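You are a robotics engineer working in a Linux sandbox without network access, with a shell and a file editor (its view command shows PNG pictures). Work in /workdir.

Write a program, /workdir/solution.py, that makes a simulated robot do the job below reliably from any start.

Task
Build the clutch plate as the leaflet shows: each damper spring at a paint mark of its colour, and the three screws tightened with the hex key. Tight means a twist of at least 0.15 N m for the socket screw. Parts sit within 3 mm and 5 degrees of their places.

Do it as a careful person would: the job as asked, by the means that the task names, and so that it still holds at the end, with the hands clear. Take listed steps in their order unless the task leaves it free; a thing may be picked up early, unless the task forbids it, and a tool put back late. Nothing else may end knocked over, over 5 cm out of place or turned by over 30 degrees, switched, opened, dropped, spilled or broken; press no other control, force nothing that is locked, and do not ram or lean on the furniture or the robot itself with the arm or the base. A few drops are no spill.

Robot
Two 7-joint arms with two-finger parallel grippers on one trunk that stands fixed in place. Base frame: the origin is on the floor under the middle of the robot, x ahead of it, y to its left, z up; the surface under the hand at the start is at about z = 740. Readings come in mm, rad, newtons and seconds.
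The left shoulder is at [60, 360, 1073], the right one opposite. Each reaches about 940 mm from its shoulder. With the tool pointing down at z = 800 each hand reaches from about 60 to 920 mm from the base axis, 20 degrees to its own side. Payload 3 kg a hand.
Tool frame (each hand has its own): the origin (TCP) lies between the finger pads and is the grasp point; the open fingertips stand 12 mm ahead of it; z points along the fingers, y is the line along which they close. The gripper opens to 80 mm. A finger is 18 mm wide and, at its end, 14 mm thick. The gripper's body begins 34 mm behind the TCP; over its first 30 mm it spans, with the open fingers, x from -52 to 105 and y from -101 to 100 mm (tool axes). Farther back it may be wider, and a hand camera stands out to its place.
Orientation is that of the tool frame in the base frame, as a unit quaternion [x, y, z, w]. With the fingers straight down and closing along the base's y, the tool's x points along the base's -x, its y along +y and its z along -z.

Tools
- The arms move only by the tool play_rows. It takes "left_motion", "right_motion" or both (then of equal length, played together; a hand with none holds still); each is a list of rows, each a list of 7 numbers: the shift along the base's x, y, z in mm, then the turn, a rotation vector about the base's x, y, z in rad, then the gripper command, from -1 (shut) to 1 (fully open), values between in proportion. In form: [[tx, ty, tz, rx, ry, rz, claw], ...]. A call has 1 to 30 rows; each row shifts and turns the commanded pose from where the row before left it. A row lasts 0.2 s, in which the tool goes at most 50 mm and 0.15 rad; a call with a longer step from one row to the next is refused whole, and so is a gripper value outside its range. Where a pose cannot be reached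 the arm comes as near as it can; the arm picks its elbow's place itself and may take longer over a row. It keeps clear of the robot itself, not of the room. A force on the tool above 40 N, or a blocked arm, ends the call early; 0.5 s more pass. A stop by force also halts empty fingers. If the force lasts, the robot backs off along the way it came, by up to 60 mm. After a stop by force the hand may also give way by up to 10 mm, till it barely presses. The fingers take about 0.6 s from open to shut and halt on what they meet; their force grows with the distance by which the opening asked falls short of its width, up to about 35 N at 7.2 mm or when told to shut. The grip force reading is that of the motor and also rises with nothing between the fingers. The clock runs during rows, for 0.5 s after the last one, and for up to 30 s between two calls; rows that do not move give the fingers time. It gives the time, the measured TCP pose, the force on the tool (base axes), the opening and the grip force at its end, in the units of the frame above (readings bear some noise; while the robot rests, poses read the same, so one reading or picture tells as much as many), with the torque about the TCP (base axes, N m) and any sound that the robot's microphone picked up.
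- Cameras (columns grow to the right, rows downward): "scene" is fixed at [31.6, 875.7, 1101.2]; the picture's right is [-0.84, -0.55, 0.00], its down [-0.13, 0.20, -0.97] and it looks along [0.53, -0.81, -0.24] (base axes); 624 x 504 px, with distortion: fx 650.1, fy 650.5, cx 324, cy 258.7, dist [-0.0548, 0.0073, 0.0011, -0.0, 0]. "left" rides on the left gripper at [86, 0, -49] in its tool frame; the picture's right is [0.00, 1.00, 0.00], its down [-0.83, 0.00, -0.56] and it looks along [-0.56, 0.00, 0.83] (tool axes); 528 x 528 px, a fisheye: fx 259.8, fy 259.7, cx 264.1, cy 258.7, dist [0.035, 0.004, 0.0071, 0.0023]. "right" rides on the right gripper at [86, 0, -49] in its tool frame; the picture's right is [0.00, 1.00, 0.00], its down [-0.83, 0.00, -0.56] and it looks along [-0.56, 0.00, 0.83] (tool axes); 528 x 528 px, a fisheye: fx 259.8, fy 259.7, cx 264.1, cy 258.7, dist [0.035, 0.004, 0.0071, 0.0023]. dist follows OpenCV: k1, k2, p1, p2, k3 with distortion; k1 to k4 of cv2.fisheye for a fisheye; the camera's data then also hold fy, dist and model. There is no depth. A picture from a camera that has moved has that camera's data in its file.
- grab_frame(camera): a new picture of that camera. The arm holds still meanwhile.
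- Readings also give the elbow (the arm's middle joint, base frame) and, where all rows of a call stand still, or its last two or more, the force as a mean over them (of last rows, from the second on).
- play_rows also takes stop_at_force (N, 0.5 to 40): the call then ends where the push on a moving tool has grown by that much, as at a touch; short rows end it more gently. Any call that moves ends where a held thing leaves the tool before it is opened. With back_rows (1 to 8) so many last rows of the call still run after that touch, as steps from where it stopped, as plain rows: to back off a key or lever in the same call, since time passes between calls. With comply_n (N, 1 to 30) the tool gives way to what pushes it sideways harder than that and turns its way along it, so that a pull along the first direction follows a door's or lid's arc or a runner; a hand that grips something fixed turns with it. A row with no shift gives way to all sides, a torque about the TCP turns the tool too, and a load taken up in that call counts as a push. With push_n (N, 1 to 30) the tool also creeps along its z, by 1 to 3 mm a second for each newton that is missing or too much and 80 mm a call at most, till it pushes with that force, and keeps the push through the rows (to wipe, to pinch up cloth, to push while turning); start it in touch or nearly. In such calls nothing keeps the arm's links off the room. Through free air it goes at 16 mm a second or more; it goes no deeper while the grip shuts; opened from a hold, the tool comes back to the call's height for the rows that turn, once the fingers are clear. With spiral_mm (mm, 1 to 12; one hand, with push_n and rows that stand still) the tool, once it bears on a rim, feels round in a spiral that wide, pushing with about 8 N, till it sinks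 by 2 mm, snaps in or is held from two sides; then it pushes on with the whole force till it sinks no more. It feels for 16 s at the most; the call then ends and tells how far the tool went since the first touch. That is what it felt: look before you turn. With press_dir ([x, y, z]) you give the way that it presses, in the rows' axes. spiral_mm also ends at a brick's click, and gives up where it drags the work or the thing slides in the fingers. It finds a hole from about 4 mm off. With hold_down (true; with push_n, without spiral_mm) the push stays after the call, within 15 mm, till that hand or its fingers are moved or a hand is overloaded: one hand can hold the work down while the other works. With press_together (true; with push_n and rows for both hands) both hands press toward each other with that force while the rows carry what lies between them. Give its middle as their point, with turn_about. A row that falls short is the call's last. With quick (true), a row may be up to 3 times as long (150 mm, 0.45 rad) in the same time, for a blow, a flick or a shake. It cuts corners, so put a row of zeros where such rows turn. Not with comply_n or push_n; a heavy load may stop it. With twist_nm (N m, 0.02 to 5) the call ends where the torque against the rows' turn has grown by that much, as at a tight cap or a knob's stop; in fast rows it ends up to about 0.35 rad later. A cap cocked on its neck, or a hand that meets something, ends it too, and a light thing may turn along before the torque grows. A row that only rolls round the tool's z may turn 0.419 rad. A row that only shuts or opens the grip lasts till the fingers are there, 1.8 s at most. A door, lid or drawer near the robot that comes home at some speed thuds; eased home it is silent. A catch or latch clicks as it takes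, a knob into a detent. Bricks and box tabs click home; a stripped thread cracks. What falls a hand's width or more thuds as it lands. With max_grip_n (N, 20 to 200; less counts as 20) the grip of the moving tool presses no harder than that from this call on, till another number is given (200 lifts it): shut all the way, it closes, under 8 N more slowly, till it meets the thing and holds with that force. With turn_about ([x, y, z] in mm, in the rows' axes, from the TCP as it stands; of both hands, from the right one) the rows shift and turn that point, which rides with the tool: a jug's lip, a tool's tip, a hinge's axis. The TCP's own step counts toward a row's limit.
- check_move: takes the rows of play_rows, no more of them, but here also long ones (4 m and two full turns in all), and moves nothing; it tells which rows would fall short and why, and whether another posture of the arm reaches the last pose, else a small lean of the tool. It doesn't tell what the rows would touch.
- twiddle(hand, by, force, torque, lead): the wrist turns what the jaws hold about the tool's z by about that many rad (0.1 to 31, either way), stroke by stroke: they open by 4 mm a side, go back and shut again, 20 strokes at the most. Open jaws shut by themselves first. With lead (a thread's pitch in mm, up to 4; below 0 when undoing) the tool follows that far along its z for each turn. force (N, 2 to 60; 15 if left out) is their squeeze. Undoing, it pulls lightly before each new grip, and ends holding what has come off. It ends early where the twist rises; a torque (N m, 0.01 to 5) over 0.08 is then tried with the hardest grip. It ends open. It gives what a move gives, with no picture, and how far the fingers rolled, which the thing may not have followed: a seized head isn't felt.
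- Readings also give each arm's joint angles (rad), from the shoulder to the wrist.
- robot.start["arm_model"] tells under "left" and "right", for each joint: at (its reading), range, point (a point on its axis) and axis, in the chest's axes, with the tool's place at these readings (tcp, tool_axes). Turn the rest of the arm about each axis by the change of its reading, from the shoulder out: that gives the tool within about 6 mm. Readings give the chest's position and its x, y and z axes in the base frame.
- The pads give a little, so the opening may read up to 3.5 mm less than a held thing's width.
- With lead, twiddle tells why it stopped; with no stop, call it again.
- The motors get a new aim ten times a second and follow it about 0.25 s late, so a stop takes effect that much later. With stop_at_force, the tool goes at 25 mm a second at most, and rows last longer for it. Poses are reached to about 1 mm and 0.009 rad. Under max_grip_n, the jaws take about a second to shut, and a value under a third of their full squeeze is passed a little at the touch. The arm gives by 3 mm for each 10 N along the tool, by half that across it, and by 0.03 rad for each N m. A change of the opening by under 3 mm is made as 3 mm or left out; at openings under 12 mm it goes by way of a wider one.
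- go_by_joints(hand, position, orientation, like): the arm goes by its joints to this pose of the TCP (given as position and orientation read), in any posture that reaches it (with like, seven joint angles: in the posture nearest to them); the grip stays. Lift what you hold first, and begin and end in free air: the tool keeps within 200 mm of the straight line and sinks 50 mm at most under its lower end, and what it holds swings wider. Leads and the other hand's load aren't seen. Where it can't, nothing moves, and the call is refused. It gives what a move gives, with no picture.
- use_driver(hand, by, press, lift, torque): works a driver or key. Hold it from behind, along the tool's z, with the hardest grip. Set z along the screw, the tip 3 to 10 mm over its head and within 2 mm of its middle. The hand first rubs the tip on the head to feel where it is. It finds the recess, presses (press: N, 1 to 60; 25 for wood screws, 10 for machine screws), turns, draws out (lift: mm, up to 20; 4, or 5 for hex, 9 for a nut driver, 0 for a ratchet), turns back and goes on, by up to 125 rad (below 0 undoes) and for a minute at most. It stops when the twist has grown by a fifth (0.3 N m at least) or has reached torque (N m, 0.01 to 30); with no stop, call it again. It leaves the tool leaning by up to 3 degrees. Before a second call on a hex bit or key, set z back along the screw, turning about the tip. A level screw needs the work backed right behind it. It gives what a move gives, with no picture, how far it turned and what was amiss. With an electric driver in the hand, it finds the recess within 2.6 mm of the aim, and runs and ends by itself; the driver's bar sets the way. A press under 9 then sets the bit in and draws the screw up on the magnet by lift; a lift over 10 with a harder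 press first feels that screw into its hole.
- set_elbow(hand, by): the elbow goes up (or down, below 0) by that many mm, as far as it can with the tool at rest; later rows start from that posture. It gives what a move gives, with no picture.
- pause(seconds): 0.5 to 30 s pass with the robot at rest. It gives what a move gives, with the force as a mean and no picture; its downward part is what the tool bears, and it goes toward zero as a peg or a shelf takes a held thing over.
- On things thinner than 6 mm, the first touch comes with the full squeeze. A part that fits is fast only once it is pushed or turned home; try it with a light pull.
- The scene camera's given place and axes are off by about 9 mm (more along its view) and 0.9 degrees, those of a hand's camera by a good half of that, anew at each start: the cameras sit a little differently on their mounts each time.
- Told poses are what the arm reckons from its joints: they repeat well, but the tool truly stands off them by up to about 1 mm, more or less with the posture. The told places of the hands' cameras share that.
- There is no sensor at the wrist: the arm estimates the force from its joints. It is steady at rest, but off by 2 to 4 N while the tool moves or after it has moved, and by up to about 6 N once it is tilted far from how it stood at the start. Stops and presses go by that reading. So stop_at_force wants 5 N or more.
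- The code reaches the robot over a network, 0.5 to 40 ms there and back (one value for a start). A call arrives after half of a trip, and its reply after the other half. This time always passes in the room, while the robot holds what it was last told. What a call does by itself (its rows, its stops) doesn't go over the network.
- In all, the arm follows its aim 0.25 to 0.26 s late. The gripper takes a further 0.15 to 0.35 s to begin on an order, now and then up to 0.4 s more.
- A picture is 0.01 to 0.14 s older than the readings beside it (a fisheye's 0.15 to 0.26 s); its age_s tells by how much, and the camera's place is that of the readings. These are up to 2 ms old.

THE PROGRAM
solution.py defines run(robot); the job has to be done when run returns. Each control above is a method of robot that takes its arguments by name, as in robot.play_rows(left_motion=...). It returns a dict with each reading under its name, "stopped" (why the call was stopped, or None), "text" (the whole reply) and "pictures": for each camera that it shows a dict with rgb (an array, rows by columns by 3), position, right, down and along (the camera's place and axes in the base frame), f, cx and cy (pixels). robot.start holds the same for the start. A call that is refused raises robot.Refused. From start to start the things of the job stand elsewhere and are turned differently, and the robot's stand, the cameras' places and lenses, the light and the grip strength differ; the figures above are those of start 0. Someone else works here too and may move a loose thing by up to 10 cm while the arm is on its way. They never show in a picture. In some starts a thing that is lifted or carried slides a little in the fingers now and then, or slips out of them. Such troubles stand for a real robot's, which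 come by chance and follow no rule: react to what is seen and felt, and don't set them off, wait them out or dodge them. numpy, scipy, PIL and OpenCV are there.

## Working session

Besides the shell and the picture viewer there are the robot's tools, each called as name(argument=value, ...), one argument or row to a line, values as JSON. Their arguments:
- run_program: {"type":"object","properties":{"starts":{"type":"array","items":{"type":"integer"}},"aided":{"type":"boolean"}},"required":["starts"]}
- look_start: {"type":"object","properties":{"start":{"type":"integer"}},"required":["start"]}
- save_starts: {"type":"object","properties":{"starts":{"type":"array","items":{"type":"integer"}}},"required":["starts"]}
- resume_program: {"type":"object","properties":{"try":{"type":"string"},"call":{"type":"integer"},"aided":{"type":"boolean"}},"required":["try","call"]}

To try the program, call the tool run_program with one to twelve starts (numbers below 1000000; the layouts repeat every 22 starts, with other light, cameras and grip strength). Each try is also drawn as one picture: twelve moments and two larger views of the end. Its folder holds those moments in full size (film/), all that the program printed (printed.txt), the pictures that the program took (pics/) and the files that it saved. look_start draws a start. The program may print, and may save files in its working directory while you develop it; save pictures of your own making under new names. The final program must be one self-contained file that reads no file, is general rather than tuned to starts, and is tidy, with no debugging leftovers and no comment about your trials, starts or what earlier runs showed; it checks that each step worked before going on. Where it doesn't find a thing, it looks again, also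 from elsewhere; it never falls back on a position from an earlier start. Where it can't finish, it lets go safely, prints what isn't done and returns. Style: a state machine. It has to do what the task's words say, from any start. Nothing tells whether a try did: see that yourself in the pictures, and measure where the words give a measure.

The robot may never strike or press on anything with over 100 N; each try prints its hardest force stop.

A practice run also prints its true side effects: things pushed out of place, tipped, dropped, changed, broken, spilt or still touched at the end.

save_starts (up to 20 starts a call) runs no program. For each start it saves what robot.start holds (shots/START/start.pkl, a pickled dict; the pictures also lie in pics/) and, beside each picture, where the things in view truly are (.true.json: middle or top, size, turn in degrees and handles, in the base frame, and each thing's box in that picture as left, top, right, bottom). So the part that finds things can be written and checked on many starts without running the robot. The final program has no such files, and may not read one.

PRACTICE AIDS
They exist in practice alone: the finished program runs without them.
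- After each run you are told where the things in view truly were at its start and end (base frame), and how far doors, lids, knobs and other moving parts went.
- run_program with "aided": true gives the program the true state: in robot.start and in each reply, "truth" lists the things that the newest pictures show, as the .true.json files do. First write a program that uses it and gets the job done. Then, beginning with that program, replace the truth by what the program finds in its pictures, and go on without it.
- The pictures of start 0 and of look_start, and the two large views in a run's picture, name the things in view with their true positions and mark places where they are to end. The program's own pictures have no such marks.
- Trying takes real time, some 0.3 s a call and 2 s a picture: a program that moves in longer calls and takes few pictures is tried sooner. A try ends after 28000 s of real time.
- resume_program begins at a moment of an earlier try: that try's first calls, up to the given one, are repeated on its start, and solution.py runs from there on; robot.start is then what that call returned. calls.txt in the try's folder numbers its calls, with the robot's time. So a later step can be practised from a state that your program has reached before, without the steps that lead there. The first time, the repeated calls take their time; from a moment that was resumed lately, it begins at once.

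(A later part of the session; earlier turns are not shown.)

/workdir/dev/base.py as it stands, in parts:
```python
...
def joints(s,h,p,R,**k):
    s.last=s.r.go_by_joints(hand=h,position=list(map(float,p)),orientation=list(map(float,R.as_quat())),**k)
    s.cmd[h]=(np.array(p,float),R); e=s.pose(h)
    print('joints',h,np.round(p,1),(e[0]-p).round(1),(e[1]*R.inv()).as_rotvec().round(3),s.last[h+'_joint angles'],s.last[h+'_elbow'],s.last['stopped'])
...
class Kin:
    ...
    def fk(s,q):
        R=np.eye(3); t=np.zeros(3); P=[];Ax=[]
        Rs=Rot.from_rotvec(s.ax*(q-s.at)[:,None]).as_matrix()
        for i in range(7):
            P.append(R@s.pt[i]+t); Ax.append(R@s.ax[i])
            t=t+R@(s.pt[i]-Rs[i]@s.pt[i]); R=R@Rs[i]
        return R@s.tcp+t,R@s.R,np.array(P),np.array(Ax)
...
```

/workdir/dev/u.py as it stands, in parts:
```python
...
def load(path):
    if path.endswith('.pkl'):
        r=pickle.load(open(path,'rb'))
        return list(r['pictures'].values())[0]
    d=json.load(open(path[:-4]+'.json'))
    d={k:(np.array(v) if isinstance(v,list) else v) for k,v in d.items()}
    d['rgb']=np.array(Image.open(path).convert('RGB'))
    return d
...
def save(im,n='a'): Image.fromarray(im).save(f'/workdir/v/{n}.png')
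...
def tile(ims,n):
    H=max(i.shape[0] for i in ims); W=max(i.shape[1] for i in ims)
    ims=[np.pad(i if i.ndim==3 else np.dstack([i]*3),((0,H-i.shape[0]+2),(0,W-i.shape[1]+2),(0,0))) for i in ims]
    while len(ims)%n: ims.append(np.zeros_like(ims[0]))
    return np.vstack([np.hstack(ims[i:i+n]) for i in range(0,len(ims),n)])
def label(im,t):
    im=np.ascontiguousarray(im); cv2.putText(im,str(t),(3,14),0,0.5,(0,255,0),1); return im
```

```bash
cd /workdir/dev; cat > truth.py <<'E'
from u import *
def things(k):
    T={}
    for f in glob.glob(f'/workdir/shots/{k}/pics/*.true.json'):
        t=json.load(open(f)); t=t if isinstance(t,list) else t.get('things',t)
        for x in t: T[(x['name'],tuple(x['centre']))]=x
    T=list(T.values())
    b=[x for x in T if 'board' in x['name']]; d=[x for x in T if 'disc' in x['name']]
    C=np.array(d[0]['centre'][:2]) if d else np.array([x for x in T if 'key' in x['name']][0]['centre'][:2])+[144,350]
    return C,T
if __name__=='__main__':
  for k in range(24):
    C,T=things(k)
    f=lambda n:' '.join(f"({x['centre'][0]-C[0]:.0f},{x['centre'][1]-C[1]:.0f},{x['centre'][2]:.0f} y{x['yaw']:.0f} t{x['tilt']})" for x in T if n in x['name'])
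    print(k,C,'screws',f('screw'),'| hub',f('hub'),'| cover',f('cover'))
E
python truth.py
```

```text
0 [547.  70.] screws (-188,-106,750 y148 t180) (-142,-228,763 y-90 t0) (-190,-268,750 y-165 t180) | hub (60,262,768 y-90 t0) | cover (64,-336,759 y-179 t0)
1 [447. -80.] screws (-142,-180,763 y-90 t0) (-195,-233,746 y-57 t75) (-142,-276,763 y-90 t0) | hub (68,375,768 y149 t0) | cover (60,-258,759 y-90 t0)
2 [747. -30.] screws (-142,-180,763 y-90 t0) (-142,-228,763 y-90 t0) (-195,-256,746 y-124 t74) | hub (47,368,768 y-76 t0) | cover (60,-258,759 y-90 t0)
3 [497.  70.] screws (-142,-180,763 y-90 t0) (-186,-204,750 y176 t180) (-180,-265,747 y-84 t90) | hub (107,338,768 y-142 t0) | cover (60,-258,759 y-90 t0)
4 [497.  70.] screws (-142,-180,763 y-90 t0) (-125,-219,758 y21 t89) (-161,-280,758 y145 t89) | hub (64,350,768 y177 t0) | cover (60,-258,759 y-90 t0)
5 [547.  70.] screws (-182,-117,749 y-180 t43) (-186,-207,746 y157 t89) (-123,-280,758 y-9 t89) | hub (60,262,768 y-90 t0) | cover (116,-339,759 y47 t0)
6 [697. -80.] screws (-171,-179,758 y-15 t89) (-142,-228,763 y-90 t0) (-142,-276,763 y-90 t0) | hub (60,262,768 y-90 t0) | cover (86,-343,759 y99 t0)
7 [497.  70.] screws (-179,-158,750 y166 t125) (-142,-228,763 y-90 t0) (-197,-321,746 y59 t75) | hub (112,335,768 y-93 t0) | cover (113,-339,759 y94 t0)
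8 [497.  20.] screws (-177,-99,750 y-117 t121) (-142,-228,763 y-90 t0) (-142,-276,763 y-90 t0) | hub (60,262,768 y-90 t0) | cover (85,-355,759 y75 t0)
9 [497. -80.] screws (-194,-202,746 y-148 t89) (-142,-228,763 y-90 t0) (-199,-256,746 y23 t89) | hub (80,351,768 y-170 t0) | cover (87,-354,759 y-91 t0)
10 [497. -80.] screws (-183,-128,750 y135 t180) (-181,-187,746 y-177 t89) (-142,-276,763 y-90 t0) | hub (60,262,768 y-90 t0) | cover (113,-330,759 y-77 t0)
11 [597.  20.] screws (-180,-207,746 y-41 t74) (-130,-241,758 y111 t89) (-142,-276,763 y-90 t0) | hub (106,332,768 y-150 t0) | cover (91,-343,759 y2 t0)
12 [497.  70.] screws (-142,-180,763 y-90 t0) (-142,-228,763 y-90 t0) (-185,-283,750 y-169 t180) | hub (60,262,768 y-90 t0) | cover (60,-258,759 y-90 t0)
13 [447. -80.] screws (-181,-165,747 y81 t90) (-183,-242,746 y-173 t74) (-142,-276,763 y-90 t0) | hub (60,262,768 y-90 t0) | cover (60,-258,759 y-90 t0)
14 [547. -30.] screws (-142,-180,763 y-90 t0) (-142,-228,763 y-90 t0) (-179,-291,750 y-162 t125) | hub (60,262,768 y-90 t0) | cover (74,-324,759 y-167 t0)
15 [497.  20.] screws (-187,-164,750 y140 t180) (-142,-228,763 y-90 t0) (-142,-276,763 y-90 t0) | hub (60,262,768 y-90 t0) | cover (60,-258,759 y-90 t0)
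16 [547.  20.] screws (-142,-180,763 y-90 t0) (-194,-206,746 y152 t74) (-181,-266,746 y180 t89) | hub (115,314,768 y-82 t0) | cover (60,-258,759 y-90 t0)
17 [547.  70.] screws (-183,-192,746 y-127 t85) (-142,-228,763 y-90 t0) (-142,-276,763 y-90 t0) | hub (84,326,768 y-154 t0) | cover (69,-282,759 y-88 t0)
18 [597.  20.] screws (-168,-171,758 y-7 t89) (-142,-228,763 y-90 t0) (-142,-276,763 y-90 t0) | hub (111,309,768 y-173 t0) | cover (81,-353,759 y-132 t0)
19 [547.  20.] screws (-142,-180,763 y-90 t0) (-180,-227,750 y161 t123) (-142,-276,763 y-90 t0) | hub (96,343,768 y130 t0) | cover (75,-347,759 y-172 t0)
20 [547. -30.] screws (-186,-122,750 y179 t180) (-142,-228,763 y-90 t0) (-142,-276,763 y-90 t0) | hub (60,262,768 y-90 t0) | cover (60,-258,759 y-90 t0)
21 [547. -30.] screws (-189,-181,750 y-159 t180) (-142,-228,763 y-90 t0) (-142,-276,763 y-90 t0) | hub (84,355,768 y154 t0) | cover (70,-314,759 y92 t0)
22 [547.  70.] screws (-188,-106,750 y148 t180) (-142,-228,763 y-90 t0) (-190,-268,750 y-165 t180) | hub (60,262,768 y-90 t0) | cover (64,-336,759 y-179 t0)
23 [447. -80.] screws (-142,-180,763 y-90 t0) (-195,-233,746 y-57 t75) (-142,-276,763 y-90 t0) | hub (68,375,768 y149 t0) | cover (60,-258,759 y-90 t0)
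```

```bash
cd /workdir; ls runs/005_start0/*.pkl runs/004_start0/*.pkl runs/006_start0/*.pkl runs/007_start0/*.pkl runs/008_start0/*.pkl runs/009_start0/*.pkl | xargs -n1 basename | tr '\n' ' '; ls v
```

```text
all.pkl cover.pkl disc0.pkl disc1.pkl disc2.pkl hub.pkl key.pkl leaf0.pkl leaf1.pkl leaf2.pkl leaf3.pkl leaf4.pkl leaf5.pkl rings.pkl screws.pkl screws2.pkl springs.pkl t0.pkl cal_left0.pkl cal_left1.pkl cal_left2.pkl cal_left3.pkl cal_left4.pkl cal_left5.pkl cal_left6.pkl cal_left7.pkl cal_left8.pkl cal_left9.pkl cal_right0.pkl cal_right1.pkl cal_right2.pkl cal_right3.pkl cal_right4.pkl cal_right5.pkl cal_right6.pkl cal_right7.pkl cal_right8.pkl cal_right9.pkl f0.pkl f0r.pkl f1.pkl f1r.pkl f1s.pkl f2.pkl f2r.pkl f3.pkl f3r.pkl f4.pkl f4s.pkl f5.pkl f6.pkl h0.pkl h1.pkl h2.pkl h3.pkl h4.pkl h5.pkl s00.pkl s01.pkl s02.pkl s03.pkl s04.pkl s10.pkl s11.pkl s12.pkl s13.pkl s14.pkl s20.pkl s21.pkl s22.pkl s23.pkl s24.pkl w0.pkl w1.pkl w2.pkl w3.pkl w4.pkl w5.pkl b0.pkl b2.pkl b3.pkl b4.pkl b5.pkl c0.pkl c1.pkl c2.pkl c3.pkl c4.pkl c5.pkl h0.pkl h00.pkl h1.pkl h2.pkl h3.pkl h4.pkl h5.pkl s00.pkl s01.pkl s02.pkl s03.pkl s04.pkl s10.pkl s11.pkl s12.pkl s13.pkl s14.pkl s20.pkl s21.pkl s22.pkl s23.pkl s24.pkl s30.pkl s31.pkl s32.pkl s33.pkl s34.pkl s40.pkl s41.pkl s42.pkl s43.pkl s44.pkl s50.pkl s51.pkl s52.pkl s53.pkl s54.pkl w0.pkl w2.pkl w3.pkl w4.pkl w5.pkl x0.pkl x2.pkl x3.pkl x4.pkl x5.pkl k0.pkl k1.pkl k2.pkl k3.pkl k4.pkl k5.pkl k6.pkl k7.pkl k8.pkl k9.pkl k10.pkl k3.pkl k4.pkl k5.pkl k7.pkl k8.pkl k9.pkl l0.pkl l1.pkl l2.pkl m0.pkl m1.pkl m2.pkl a.png
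b.png
sc0.png
sc1.png
```

```bash
cd /workdir/dev; cat > t4.py <<'E'
from u import *
ims=[]
for n in ['f0','f1s','f2','f3','f4s','f5','f6','f1','f4']:
    r=pickle.load(open(f'../runs/005_start0/{n}.pkl','rb')); p=list(r['pictures'].values())[0]
    s=r['state']; print(n,list(r['pictures']),s['left_position'],s['left_orientation'],s['right_position'],s['right_orientation'])
    ims.append(label(p['rgb'].copy(),n))
save(tile(ims,3))
E
python t4.py
```

```text
f0 ['left'] [479.5, 59.4, 1080.7] [0.653, 0.652, -0.272, 0.271] [479.9, -20.6, 1001.0] [0.655, -0.652, -0.27, -0.268]
f1s ['scene'] [479.6, 4.5, 1025.6] [0.653, 0.653, -0.272, 0.272] [479.8, -19.9, 1001.1] [0.655, -0.652, -0.27, -0.268]
f2 ['left'] [479.5, 4.4, 1025.6] [0.653, 0.653, -0.272, 0.272] [480.0, -19.9, 1001.1] [0.655, -0.651, -0.27, -0.272]
f3 ['left'] [479.6, 4.4, 1025.6] [0.653, 0.652, -0.272, 0.271] [480.0, -19.9, 1001.1] [0.655, -0.651, -0.27, -0.272]
f4s ['scene'] [478.9, 59.0, 1000.7] [0.502, 0.498, -0.5, 0.499] [479.0, -24.7, 1000.6] [0.642, -0.637, -0.299, -0.304]
f5 ['left'] [399.2, 59.8, 1041.4] [0.389, 0.837, -0.164, 0.349] [479.6, -20.0, 1000.3] [0.654, -0.653, -0.272, -0.27]
f6 ['left'] [378.3, 99.3, 1040.9] [0.352, 0.853, -0.146, 0.356] [479.7, -19.8, 1000.0] [-0.707, 0.708, 0.0, 0.0]
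f1 ['left'] [479.6, 4.5, 1025.6] [0.653, 0.653, -0.272, 0.272] [479.8, -19.9, 1001.1] [0.655, -0.652, -0.27, -0.268]
f4 ['left'] [478.9, 59.0, 1000.7] [0.502, 0.498, -0.5, 0.499] [479.0, -24.7, 1000.6] [0.642, -0.637, -0.299, -0.304]
```

View /workdir/v/a.png

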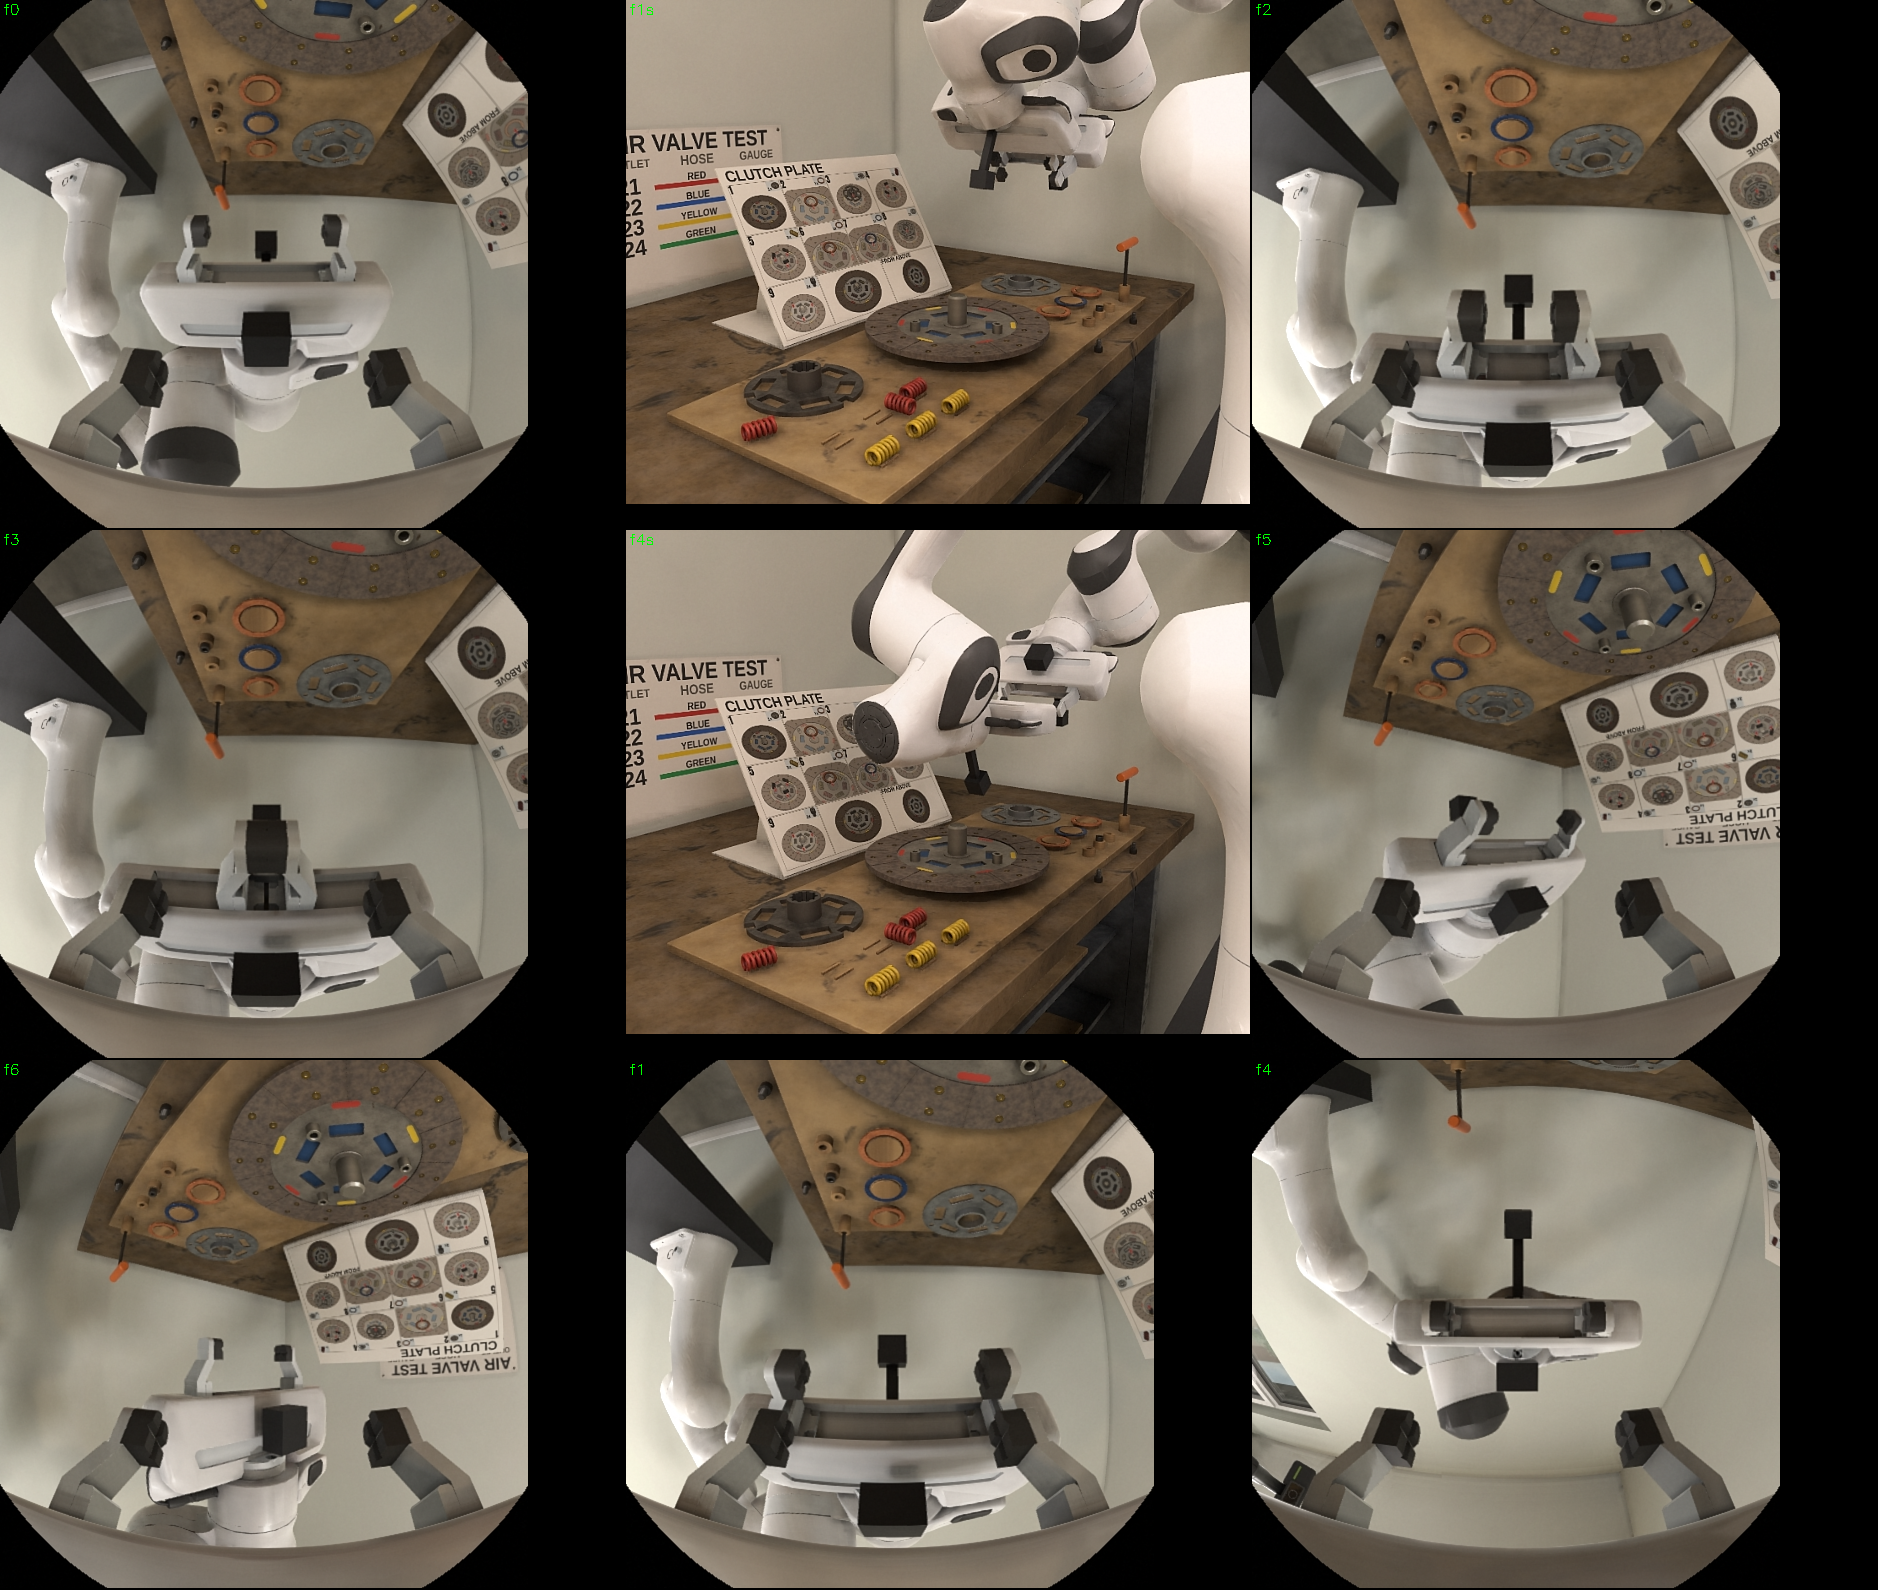

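```bash
mkdir -p /workdir/src; cd /workdir/src; cat > a_head.py <<'E'
import time

import cv2
import numpy as np
from scipy import ndimage
from scipy.optimize import least_squares
from scipy.spatial.transform import Rotation

X, Y, Z = np.eye(3)


class Trouble(Exception):
    """A step did not work."""


def frame(position=(0, 0, 0), turn=(0, 0, 0)):
    """Rigid transform from a position and a rotation vector."""
    pose = np.eye(4)
    pose[:3, :3] = Rotation.from_rotvec(turn).as_matrix()
    pose[:3, 3] = position
    return pose


def inverse(pose):
    return np.linalg.inv(pose)


def carry(pose, points):
    return np.asarray(points) @ pose[:3, :3].T + pose[:3, 3]


def rotation_of(pose):
    return Rotation.from_matrix(pose[:3, :3]).as_rotvec()


def shifted(pose, shift):
    return frame(shift) @ pose


def hand_pose(position, yaw, pitch=0.0, roll=0.0):
    """Tool pose with the fingers down; at yaw 0 the camera is on the robot's side."""
    return frame(position, yaw * Z) @ frame(turn=pitch * Y) @ frame(turn=roll * X) @ frame(turn=np.pi * Y)


def dot(a, b):
    return (a * b).sum(-1)


def unit(vector):
    return vector / (np.linalg.norm(vector, axis=-1, keepdims=True) + 1e-12)
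E
cat > /workdir/dev/e_collect.py <<'E'
import pickle
MOUNT = np.array([86, 0, -49.0])

class Arm:
    def __init__(self, robot, side):
        self.robot, self.side = robot, side
        model = robot.start['arm_model'][side]
        chest = np.array(robot.start['chest axes']).T
        self.shoulder = robot.start['chest position'] + chest @ model['point'][0]
        self.mirror = np.array([model['axis'][0][2], 1] * 4)[:7].round()
        self.limits = np.array(model['range'])
        self.wall = -1e4
        self.note(robot.start)
        self.goal, self.opening = self.pose, 80.0

    def note(self, reply):
        self.reply = reply
        turn = Rotation.from_quat(reply[self.side + '_orientation']).as_rotvec()
        self.pose = frame(reply[self.side + '_position'], turn)
        self.joints = np.array(reply[self.side + '_joint angles'])

    def postures(self, pose):
        x, y, z, p = pose[:3].T
        q7 = np.linspace(*self.limits[6], 58) * self.mirror[6]
        u = np.outer(np.sin(q7), y) - np.outer(np.cos(q7), x)
        v = p - 207 * z - 88 * u - self.shoulder
        with np.errstate(invalid='ignore'):
            q4 = 0.467 + np.arccos((dot(v, v) - 326.6 ** 2 - 392.8 ** 2) / (2 * 326.6 * 392.8))
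            c4, s4 = np.cos(q4), np.sin(q4)
            along = 384 + 316 * c4 + 82.5 * s4
            q6 = np.arctan2(dot(v, u), v @ z) - np.arccos(along / np.hypot(dot(v, u), v @ z))
        a5 = np.outer(np.cos(q6), z) + np.sin(q6)[:, None] * u
        e5 = (v - along[:, None] * a5) / (82.5 * c4 - 82.5 - 316 * s4)[:, None]
        a4 = np.cross(a5, e5)
        a3 = c4[:, None] * a5 - s4[:, None] * e5
        lean = np.where(dot(np.cross(Z, a3), a4) < 0, -1, 1)
        q1 = np.arctan2(lean * a3[:, 1], lean * a3[:, 0])
        q2 = lean * np.arccos(np.clip(a3[:, 2], -1, 1))
        a2 = np.c_[-np.sin(q1), np.cos(q1), 0 * q1]
        a6 = np.cross(u, z)
        q3 = np.arctan2(dot(np.cross(a2, a4), a3), dot(a2, a4))
        q5 = np.arctan2(dot(np.cross(a4, a6), a5), dot(a4, a6))
        q = np.c_[q1, q2, q3, q4, q5, q6, q7] * self.mirror
        elbow = self.shoulder + 316 * a3 + 82.5 * np.cross(a4, a3)
        room = np.minimum(q - self.limits[:, 0], self.limits[:, 1] - q).min(1)
        room = np.minimum(room, q4 - 0.65)
        gap = elbow[:, 1] - self.wall
        cost = q3 ** 2 + q5 ** 2 + 0.03 / np.maximum(room, 0.01) + (np.maximum(200 - gap, 0) / 40) ** 2
        good = (room > 0.04) & (gap > 150) & (np.abs(q5) < 1.6) & (np.abs(q3) < 1.6)
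        return q, np.where(good, cost, np.inf)

    def strain(self, *poses):
        return max(self.postures(p)[1].min() for p in poses)

    def travel(self, pose):
        q, cost = self.postures(pose)
        if not np.isfinite(cost.min()):
            print('unreachable', pose[:3, 3]); return False
        like = q[cost.argmin()]
        t = self.reply['clock']
        self.note(self.robot.go_by_joints(hand=self.side, position=pose[:3, 3].tolist(), orientation=Rotation.from_matrix(pose[:3, :3]).as_quat().tolist(), like=like.tolist()))
        self.goal = pose
        print(self.side, pose[:3, 3].round(), 'like', like.round(2), 'got', self.joints.round(2), self.reply[self.side + '_elbow'], round(self.reply['clock'], 1), self.reply['stopped'])
        return True

    def move(self, pose, step=40, opening=None, **options):
        if opening is not None: self.opening = opening
        shift = pose[:3, 3] - self.goal[:3, 3]; turn = rotation_of(pose @ inverse(self.goal))
        n = int(max(1, np.ceil(np.linalg.norm(shift) / step), np.ceil(np.linalg.norm(turn) / 0.14)))
        rows = [[*(shift / n).tolist(), *(turn / n).tolist(), self.opening / 40 - 1]] * n
        self.note(self.robot.play_rows(**{self.side + '_motion': rows}, **options))
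        self.goal = self.pose if self.reply['stopped'] else pose
        print('move', self.side, (self.pose[:3, 3] - pose[:3, 3]).round(1), self.reply[self.side + '_ft_force'], self.reply['stopped'], [l for l in self.reply['text'].split('\n') if not l.startswith(('left', 'right', 'chest', 'clock'))])

    def shot(self, name, camera=None):
        time.sleep(0.3)
        r = self.robot.grab_frame(camera=camera or self.side)
        r['state'] = {k: v for k, v in self.reply.items() if k not in ('pictures', 'text')}
        pickle.dump(r, open(name + '.pkl', 'wb'))
        return r

def above(arm, point, height, yaws):
    best = None
    for yaw in yaws:
        for tilt in (0, 0.15, 0.3):
            for way in ([0] if tilt == 0 else np.arange(8) * np.pi / 4):
                pose = hand_pose((0, 0, 0), yaw, tilt * np.cos(way), tilt * np.sin(way))
                pose[:3, 3] = np.array(point) + height * Z - pose[:3, :3] @ MOUNT
                c = arm.strain(pose) + 8 * tilt
                if best is None or c < best[0]: best = (c, pose)
    return best[1]

def run(robot):
    print('wall clock', time.time())
    L, R = Arm(robot, 'left'), Arm(robot, 'right')
    T = robot.start['truth']
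    d = [t for t in T if 'disc' in t['name']]
    C = np.array((d[0]['centre'][:2] if d else np.add([t for t in T if 'key' in t['name']][0]['centre'][:2], [144, 350])), float)
    C = np.r_[C, 778]
    R.wall = C[1] - 615
    pickle.dump(robot.start, open('start.pkl', 'wb'))
    for arm, sign in ((L, 1), (R, -1)):
        for i, (yaw, back, h) in enumerate([(-1.4, 45, 175), (0, 75, 150), (1.4, 45, 175)]):
            yaw = yaw * sign - 0.3 * sign
            arm.travel(above(arm, C - back * np.array([np.cos(yaw), np.sin(yaw), 0]), h, [yaw])); arm.shot(f'{arm.side}_cal{i}')
        arm.travel(above(arm, C + ([-90, 320, 0] if sign > 0 else [-130, -260, 0]), 255, [0])); arm.shot(f'{arm.side}_survey')
    print('wall clock', time.time())
E
cd /workdir; cat src/a_head.py dev/e_collect.py > solution.py
cat > dev/t5.py <<'E'
import sys; sys.path.insert(0,'/workdir')
from solution import *
from truth import things
from base import Kin
class Rb: pass
np.set_printoptions(precision=2,suppress=True,linewidth=200)
for k in [0,1,2,6]:
    r=Rb(); r.start=pickle.load(open(f'/workdir/shots/{k}/start.pkl','rb')); C=np.r_[things(k)[0],778]
    L,R=Arm(r,'left'),Arm(r,'right'); R.wall=C[1]-615
    for arm,sign in((L,1),(R,-1)):
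        K=Kin(r.start,arm.side); P=[]
        for i,(yaw,back,h) in enumerate([(-1.4,45,175),(0,75,150),(1.4,45,175)]):
            yaw=yaw*sign-0.3*sign
            P.append(above(arm,C-back*np.array([np.cos(yaw),np.sin(yaw),0]),h,[yaw]))
        P.append(above(arm,C+([-90,320,0] if sign>0 else [-130,-260,0]),255,[0]))
        for p in P:
            q,c=arm.postures(p); q=q[c.argmin()]
            print(k,arm.side,p[:3,3],p[:3,2],c.min().round(2),q,np.abs(K.fk(q)[0]-p[:3,3]).max().round(1))
E
cd dev; time python t5.py
```

```text
0 left [541.72  29.34 904.  ] [-0. -0. -1.] 0.05 [ 0.71  0.33 -0.11  2.09  0.06  0.72 -1.14] 0.2
0 left [557.51  66.75 879.  ] [ 0. -0. -1.] 0.04 [ 0.44  0.36  0.09  2.12 -0.05  0.66  0.27] 0.2
0 left [565.6  106.54 904.  ] [ 0.  0. -1.] 0.06 [ 0.43  0.29  0.03  2.16 -0.01  0.7   1.57] 0.2
0 left [543. 390. 984.] [ 0.  0. -1.] 0.2 [ 0.33 -0.08 -0.39  2.4  -0.04  0.82 -0.03] 0.3
0 right [541.72 110.66 904.  ] [-0.  0. -1.] 0.03 [ 0.79  0.56 -0.02  1.71  0.02  0.87 -0.94] 0.2
0 right [557.51  73.25 879.  ] [ 0.  0. -1.] 0.04 [ 0.81  0.57 -0.1   1.78  0.08  0.8   0.37] 0.2
0 right [565.6   33.46 904.  ] [ 0. -0. -1.] 0.1 [ 0.63  0.47  0.04  1.86 -0.02  0.81  1.78] 0.2
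0 right [ 503. -190.  984.] [ 0.  0. -1.] 0.05 [ 0.4  -0.1  -0.03  2.43 -0.    0.81  0.37] 0.3
1 left [ 441.72 -120.66  904.  ] [-0. -0. -1.] 0.04 [ 0.99  0.41 -0.09  1.97  0.05  0.77 -0.84] 0.3
1 left [457.51 -83.25 879.  ] [ 0. -0. -1.] 0.04 [ 0.77  0.41  0.07  2.05 -0.05  0.69  0.57] 0.2
1 left [465.6  -43.46 904.  ] [ 0.  0. -1.] 0.15 [ 0.8   0.3  -0.02  2.14  0.01  0.7   1.88] 0.2
1 left [443. 240. 984.] [ 0.  0. -1.] 0.09 [ 0.2  -0.32  0.1   2.66  0.05  0.8   0.27] 0.2
1 right [441.72 -39.34 904.  ] [-0.  0. -1.] 0.1 [ 0.93  0.13 -0.23  2.4   0.05  0.62 -1.04] 0.2
1 right [457.51 -76.75 879.  ] [ 0.  0. -1.] 0.11 [ 0.39  0.16  0.23  2.44 -0.07  0.54  0.37] 0.1
1 right [ 465.6  -116.54  904.  ] [ 0. -0. -1.] 0.24 [ 0.13  0.07  0.41  2.49 -0.05  0.59  1.68] 0.2
1 right [ 403. -340.  984.] [ 0.  0. -1.] 0.14 [ 0.08 -0.52 -0.02  2.83 -0.01  0.83  0.07] 0.1
2 left [746.26 -75.96 913.65] [ 0.09 -0.12 -0.99] 0.1 [ 0.51  1.    0.08  0.96 -0.01  1.04 -1.14] 0.3
2 left [757.51 -33.25 879.  ] [ 0. -0. -1.] 0.4 [ 0.58  1.16 -0.16  0.73  0.15  1.26  0.17] 0.3
2 left [765.6    6.54 904.  ] [ 0.  0. -1.] 0.12 [ 0.45  1.02  0.03  0.91 -0.03  1.21  1.57] 0.3
2 left [743. 290. 984.] [ 0.  0. -1.] 0.05 [ 0.19  0.5  -0.1   1.59  0.06  1.05  0.07] 0.2
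2 right [741.72  10.66 904.  ] [-0.  0. -1.] 0.09 [ 0.56  0.94 -0.1   1.05  0.09  1.15 -1.24] 0.3
2 right [757.51 -26.75 879.  ] [ 0.  0. -1.] 0.08 [ 0.41  0.96  0.06  1.09 -0.06  1.1   0.17] 0.3
2 right [765.6  -66.54 904.  ] [ 0. -0. -1.] 0.06 [ 0.43  0.88 -0.05  1.16  0.04  1.1   1.47] 0.3
2 right [ 703. -290.  984.] [ 0.  0. -1.] 0.05 [ 0.24  0.38 -0.14  1.78  0.06  0.98  0.07] 0.3
6 left [ 691.72 -120.66  904.  ] [-0. -0. -1.] 0.16 [ 0.63  1.06  0.04  0.84 -0.04  1.24 -1.04] 0.4
6 left [707.51 -83.25 879.  ] [ 0. -0. -1.] 0.11 [ 0.65  1.02 -0.09  0.97  0.08  1.15  0.27] 0.2
6 left [715.6  -43.46 904.  ] [ 0.  0. -1.] 0.08 [ 0.51  0.91  0.06  1.11 -0.05  1.13  1.68] 0.3
6 left [693. 240. 984.] [ 0.  0. -1.] 0.03 [ 0.25  0.37 -0.07  1.79  0.03  0.98  0.17] 0.2
6 right [691.72 -39.34 904.  ] [-0.  0. -1.] 0.03 [ 0.48  0.67 -0.02  1.53  0.01  0.94 -1.24] 0.3
6 right [707.51 -76.75 879.  ] [ 0.  0. -1.] 0.05 [ 0.49  0.7  -0.09  1.54  0.08  0.9   0.07] 0.3
6 right [ 715.6  -116.54  904.  ] [ 0. -0. -1.] 0.05 [ 0.32  0.64  0.04  1.58 -0.03  0.92  1.47] 0.3
6 right [ 653. -340.  984.] [ 0.  0. -1.] 0.06 [-0.14  0.23  0.18  2.01 -0.05  0.91  0.07] 0.2
real	0m2.291s
user	0m1.127s
sys	0m0.191s
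```

```bash
cd /workdir; python - <<'E'
s=open('dev/e_collect.py').read()
s=s.replace("np.linspace(*self.limits[6], 58)","np.linspace(*self.limits[6], 230)")
old=s[s.index("    for arm, sign in ((L, 1), (R, -1)):"):s.rindex("    print('wall clock'")]
new='''    R.travel(above(R, C + [-130, -260, 0], 255, [0])); R.shot('right_survey')
    for arm, sign in ((L, 1), (R, -1)):
        for i, (yaw, back, h) in enumerate([(-1.4, 45, 175), (0, 75, 150), (1.4, 45, 175)][::sign]):
            yaw = yaw * sign - 0.3 * sign
            arm.travel(above(arm, C - back * np.array([np.cos(yaw), np.sin(yaw), 0]), h, [yaw])); arm.shot(f'{arm.side}_cal{i}')
        if sign > 0: arm.travel(above(arm, C + [-90, 320, 0], 255, [0])); arm.shot('left_survey')
'''
s=s.replace(old,new)
open('dev/e_collect.py','w').write(s)
E
cat src/a_head.py dev/e_collect.py > solution.py
```

```text
(no output)
```

run_program(
  starts=[1,2,5,6,7,8,9,10,11,13,14,19],
  aided=true,
)

```text
start 1: the program ran to its end; ended at 23 s after 16 calls; force stops 0; side effects: none; picture: runs/011_start1/film.png
truly, at the start (base frame, mm): splined hub middle [515.0, 295.0, 768.0], turned 149.0 degrees; damper cover middle [507.0, -338.0, 759.0], turned -90.0 degrees; friction washer middle [373.0, -270.0, 761.0], turned -90.0 degrees; friction washer middle [373.0, -420.0, 761.0], turned -90.0 degrees; blue preload ring middle [373.0, -345.0, 761.0], turned -90.0 degrees; red damper spring middle [364.0, 219.0, 762.0], turned -13.0 degrees; yellow damper spring middle [313.0, 293.0, 762.0], turned 134.0 degrees; red damper spring middle [383.0, 187.0, 762.0], turned -90.0 degrees; yellow damper spring middle [321.0, 187.0, 762.0], turned -90.0 degrees; red damper spring middle [500.0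, 150.0, 762.0], turned -157.0 degrees; yellow damper spring middle [321.0, 119.0, 762.0], turned -90.0 degrees; socket screw middle [305.0, -260.0, 763.0], turned -90.0 degrees; socket screw middle [252.0, -313.0, 746.0], turned -57.0 degrees; socket screw middle [305.0, -356.0, 763.0], turned -90.0 degrees; clutch plate leaflet middle [745.0, -94.0, 873.0], turned -86.0 degrees; lined clutch disc middle [447.0, -80.0, 788.0], turned -90.0 degrees
truly, at the end (base frame, mm): splined hub middle [515.0, 295.0, 768.0], turned 149.0 degrees; damper cover middle [507.0, -338.0, 759.0], turned -90.0 degrees; friction washer middle [373.0, -270.0, 761.0], turned -90.0 degrees; red damper spring middle [364.0, 219.0, 762.0], turned -13.0 degrees; yellow damper spring middle [313.0, 293.0, 762.0], turned 134.0 degrees; red damper spring middle [383.0, 187.0, 762.0], turned -90.0 degrees; yellow damper spring middle [321.0, 187.0, 762.0], turned -90.0 degrees; red damper spring middle [500.0, 150.0, 762.0], turned -157.0 degrees; yellow damper spring middle [321.0, 119.0, 762.0], turned -90.0 degrees; lined clutch disc middle [447.0, -80.0, 788.0], turned -90.0 degrees; clutch job board middle [435.0, -80.0, 761.0], turned -90.0 degrees; clutch plate leaflet middle [745.0, -94.0, 873.0], turned -86.0 degrees
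wall clock 1798453931.4474435
right [ 403. -340.  984.] like [ 0.05 -0.52  0.01  2.83  0.01  0.83  0.05] got [ 0.06 -0.52  0.    2.83  0.    0.83  0.06] [-24.1, -365.0, 1389.0] 1.9 None
left [ 442. -121.  904.] like [ 0.89  0.4   0.01  1.97 -0.    0.76 -0.8 ] got [ 0.87  0.41  0.04  1.97 -0.03  0.77 -0.79] [187.9, 205.1, 1330.1] 4.5 None
left [458. -83. 879.] like [ 0.81  0.4   0.03  2.05 -0.02  0.69  0.55] got [ 0.82  0.4   0.02  2.05 -0.02  0.69  0.56] [195.1, 212.0, 1330.9] 7.4 None
left [466. -43. 904.] like [ 0.88  0.3  -0.1   2.14  0.04  0.7   1.85] got [ 0.88  0.3  -0.1   2.14  0.04  0.7   1.86] [176.1, 232.0, 1350.1] 10.2 None
left [443. 240. 984.] like [ 0.3  -0.32  0.    2.66  0.    0.8   0.3 ] got [ 0.3  -0.32  0.    2.66  0.    0.8   0.3 ] [40.0, 366.1, 1399.0] 13.4 None
right [ 466. -117.  904.] like [ 0.4   0.06  0.14  2.49 -0.02  0.59  1.65] got [ 0.35  0.07  0.19  2.48 -0.03  0.6   1.66] [149.9, -311.0, 1383.0] 16.6 None
right [458. -77. 879.] like [ 0.58  0.16  0.03  2.44 -0.01  0.54  0.33] got [ 0.52  0.16  0.09  2.44 -0.03  0.55  0.34] [170.0, -288.0, 1372.0] 19.4 None
right [442. -39. 904.] like [ 0.68  0.12  0.02  2.4  -0.    0.62 -1.  ] got [ 0.65  0.12  0.05  2.4  -0.02  0.62 -0.99] [154.1, -283.8, 1376.0] 22.3 None
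wall clock 1798453980.6382473

start 2: the program ran to its end; ended at 23 s after 16 calls; force stops 0; side effects: none; picture: runs/011_start2/film.png
truly, at the start (base frame, mm): splined hub middle [794.0, 338.0, 768.0], turned -76.0 degrees; damper cover middle [807.0, -288.0, 759.0], turned -90.0 degrees; friction washer middle [673.0, -220.0, 761.0], turned -90.0 degrees; friction washer middle [673.0, -370.0, 761.0], turned -90.0 degrees; blue preload ring middle [673.0, -295.0, 761.0], turned -90.0 degrees; red damper spring middle [662.0, 347.0, 762.0], turned 120.0 degrees; yellow damper spring middle [661.0, 285.0, 762.0], turned -72.0 degrees; red damper spring middle [683.0, 237.0, 762.0], turned -90.0 degrees; yellow damper spring middle [588.0, 220.0, 762.0], turned 111.0 degrees; red damper spring middle [683.0, 169.0, 762.0], turned -90.0 degrees; yellow damper spring middle [621.0, 169.0, 762.0], turned -90.0 degrees; socket screw middle [605.0, -210.0, 763.0], turned -90.0 degrees; socket screw middle [605.0, -258.0, 763.0], turned -90.0 degrees; socket screw middle [552.0, -286.0, 746.0], turned -124.0 degrees; long hex key middle [603.0, -380.0, 810.0], turned -90.0 degrees; lined clutch disc middle [747.0, -30.0, 788.0], turned -90.0 degrees
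truly, at the end (base frame, mm): splined hub middle [794.0, 338.0, 768.0], turned -76.0 degrees; damper cover middle [807.0, -288.0, 759.0], turned -90.0 degrees; friction washer middle [673.0, -220.0, 761.0], turned -90.0 degrees; friction washer middle [673.0, -370.0, 761.0], turned -90.0 degrees; blue preload ring middle [673.0, -295.0, 761.0], turned -90.0 degrees; red damper spring middle [662.0, 347.0, 762.0], turned 120.0 degrees; yellow damper spring middle [661.0, 285.0, 762.0], turned -72.0 degrees; red damper spring middle [683.0, 237.0, 762.0], turned -90.0 degrees; yellow damper spring middle [588.0, 220.0, 762.0], turned 111.0 degrees; red damper spring middle [683.0, 169.0, 762.0], turned -90.0 degrees; yellow damper spring middle [621.0, 169.0, 762.0], turned -90.0 degrees; socket screw middle [605.0, -210.0, 763.0], turned -90.0 degrees; socket screw middle [605.0, -258.0, 763.0], turned -90.0 degrees; socket screw middle [552.0, -286.0, 746.0], turned -124.0 degrees; lined clutch disc middle [747.0, -30.0, 788.0], turned -90.0 degrees; clutch job board middle [735.0, -30.0, 761.0], turned -90.0 degrees
wall clock 1798453901.2667418
right [ 703. -290.  984.] like [ 0.13  0.38 -0.02  1.78  0.01  0.98  0.1 ] got [ 0.1   0.38  0.01  1.78 -0.    0.99  0.11] [253.1, -339.1, 1334.9] 1.7 None
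left [746. -76. 914.] like [ 0.53  1.    0.05  0.96  0.01  1.04 -1.15] got [ 0.53  1.    0.05  0.96  0.    1.04 -1.14] [326.0, 200.0, 1175.0] 4.8 None
left [758. -33. 879.] like [ 0.53  1.15 -0.04  0.74  0.04  1.26  0.2 ] got [ 0.55  1.14 -0.09  0.75  0.09  1.24  0.18] [338.1, 197.1, 1130.0] 7.7 None
left [766.   7. 904.] like [ 0.48  1.02 -0.04  0.91  0.03  1.21  1.55] got [ 0.51  1.02 -0.09  0.91  0.09  1.22  1.54] [335.9, 213.9, 1167.9] 10.6 None
left [743. 290. 984.] like [ 0.1   0.5  -0.    1.59  0.    1.05  0.1 ] got [ 0.08  0.5   0.02  1.59 -0.01  1.05  0.11] [283.0, 340.2, 1310.1] 13.6 None
right [766. -67. 904.] like [ 0.38  0.88  0.02  1.16 -0.02  1.1   1.5 ] got [ 0.39  0.88  0.01  1.16 -0.01  1.1   1.5 ] [334.0, -247.0, 1209.9] 16.5 None
right [758. -27. 879.] like [ 0.44  0.96  0.02  1.09 -0.02  1.1   0.15] got [ 0.42  0.96  0.04  1.08 -0.03  1.11  0.16] [338.0, -231.1, 1186.0] 19.4 None
right [742.  11. 904.] like [ 0.49  0.94  0.01  1.05 -0.01  1.15 -1.2 ] got [ 0.49  0.94  0.02  1.04 -0.01  1.16 -1.19] [328.0, -216.1, 1191.0] 22.3 None
wall clock 1798453954.3112018

start 5: the program ran to its end; ended at 22 s after 16 calls; force stops 0; side effects: none; picture: runs/011_start5/film.png
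truly, at the start (base frame, mm): splined hub middle [607.0, 332.0, 768.0], turned -90.0 degrees; damper cover middle [663.0, -269.0, 759.0], turned 47.0 degrees; friction washer middle [473.0, -120.0, 761.0], turned -90.0 degrees; friction washer middle [473.0, -270.0, 761.0], turned -90.0 degrees; blue preload ring middle [473.0, -195.0, 761.0], turned -90.0 degrees; red damper spring middle [541.0, 445.0, 762.0], turned -149.0 degrees; yellow damper spring middle [463.0, 514.0, 750.0], turned -10.0 degrees; red damper spring middle [483.0, 337.0, 762.0], turned -90.0 degrees; yellow damper spring middle [439.0, 369.0, 762.0], turned 8.0 degrees; red damper spring middle [483.0, 269.0, 762.0], turned -90.0 degrees; yellow damper spring middle [421.0, 269.0, 762.0], turned -90.0 degrees; socket screw middle [365.0, -47.0, 749.0], turned -180.0 degrees; socket screw middle [361.0, -137.0, 746.0], turned 157.0 degrees; socket screw middle [424.0, -210.0, 758.0], turned -9.0 degrees; clutch plate leaflet middle [839.0, 100.0, 873.0], turned -94.0 degrees; lined clutch disc middle [547.0, 70.0, 788.0], turned -90.0 degrees
truly, at the end (base frame, mm): splined hub middle [607.0, 332.0, 768.0], turned -90.0 degrees; damper cover middle [663.0, -269.0, 759.0], turned 47.0 degrees; friction washer middle [473.0, -120.0, 761.0], turned -90.0 degrees; red damper spring middle [541.0, 445.0, 762.0], turned -149.0 degrees; yellow damper spring middle [463.0, 514.0, 750.0], turned -10.0 degrees; red damper spring middle [483.0, 337.0, 762.0], turned -90.0 degrees; yellow damper spring middle [439.0, 369.0, 762.0], turned 8.0 degrees; red damper spring middle [483.0, 269.0, 762.0], turned -90.0 degrees; yellow damper spring middle [421.0, 269.0, 762.0], turned -90.0 degrees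; socket screw middle [365.0, -47.0, 749.0], turned -180.0 degrees; socket screw middle [361.0, -137.0, 746.0], turned 157.0 degrees; lined clutch disc middle [547.0, 70.0, 788.0], turned -90.0 degrees; clutch job board middle [535.0, 70.0, 761.0], turned -90.0 degrees; clutch plate leaflet middle [839.0, 100.0, 873.0], turned -94.0 degrees
wall clock 1798453970.7574816
right [ 503. -190.  984.] like [ 0.48 -0.1  -0.11  2.43 -0.01  0.81  0.38] got [ 0.33 -0.1   0.04  2.43  0.    0.81  0.36] [107.0, -341.1, 1396.1] 2.3 None
left [542.  29. 904.] like [ 0.6   0.33  0.    2.09 -0.    0.72 -1.1 ] got [ 0.57  0.34  0.03  2.08 -0.02  0.73 -1.09] [212.0, 260.1, 1343.9] 4.6 None
left [558.  67. 879.] like [ 0.55  0.36 -0.01  2.12  0.01  0.66  0.23] got [ 0.55  0.36 -0.02  2.12  0.01  0.66  0.22] [222.1, 262.9, 1338.9] 7.4 None
left [566. 107. 904.] like [ 0.51  0.29 -0.04  2.16  0.02  0.7   1.55] got [ 0.54  0.29 -0.08  2.16  0.04  0.69  1.53] [207.2, 279.0, 1353.1] 10.2 None
left [543. 390. 984.] like [-0.22 -0.07  0.15  2.4   0.02  0.82 -0.07] got [-0.18 -0.07  0.11  2.4   0.02  0.81 -0.07] [119.1, 361.0, 1394.1] 13.4 None
right [566.  33. 904.] like [ 0.68  0.47 -0.02  1.86  0.01  0.81  1.75] got [ 0.68  0.48 -0.02  1.86  0.01  0.81  1.75] [231.2, -224.2, 1316.2] 16.3 None
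right [558.  73. 879.] like [ 0.7   0.57  0.02  1.78 -0.02  0.8   0.43] got [ 0.68  0.57  0.04  1.78 -0.03  0.8   0.44] [244.0, -207.0, 1295.1] 19.2 None
right [542. 111. 904.] like [ 0.77  0.56  0.01  1.71 -0.01  0.87 -0.92] got [ 0.74  0.56  0.04  1.71 -0.03  0.87 -0.91] [235.1, -197.0, 1296.0] 22.0 None
wall clock 1798454016.5497046

start 6: the program ran to its end; ended at 22 s after 16 calls; force stops 0; side effects: none; picture: runs/011_start6/film.png
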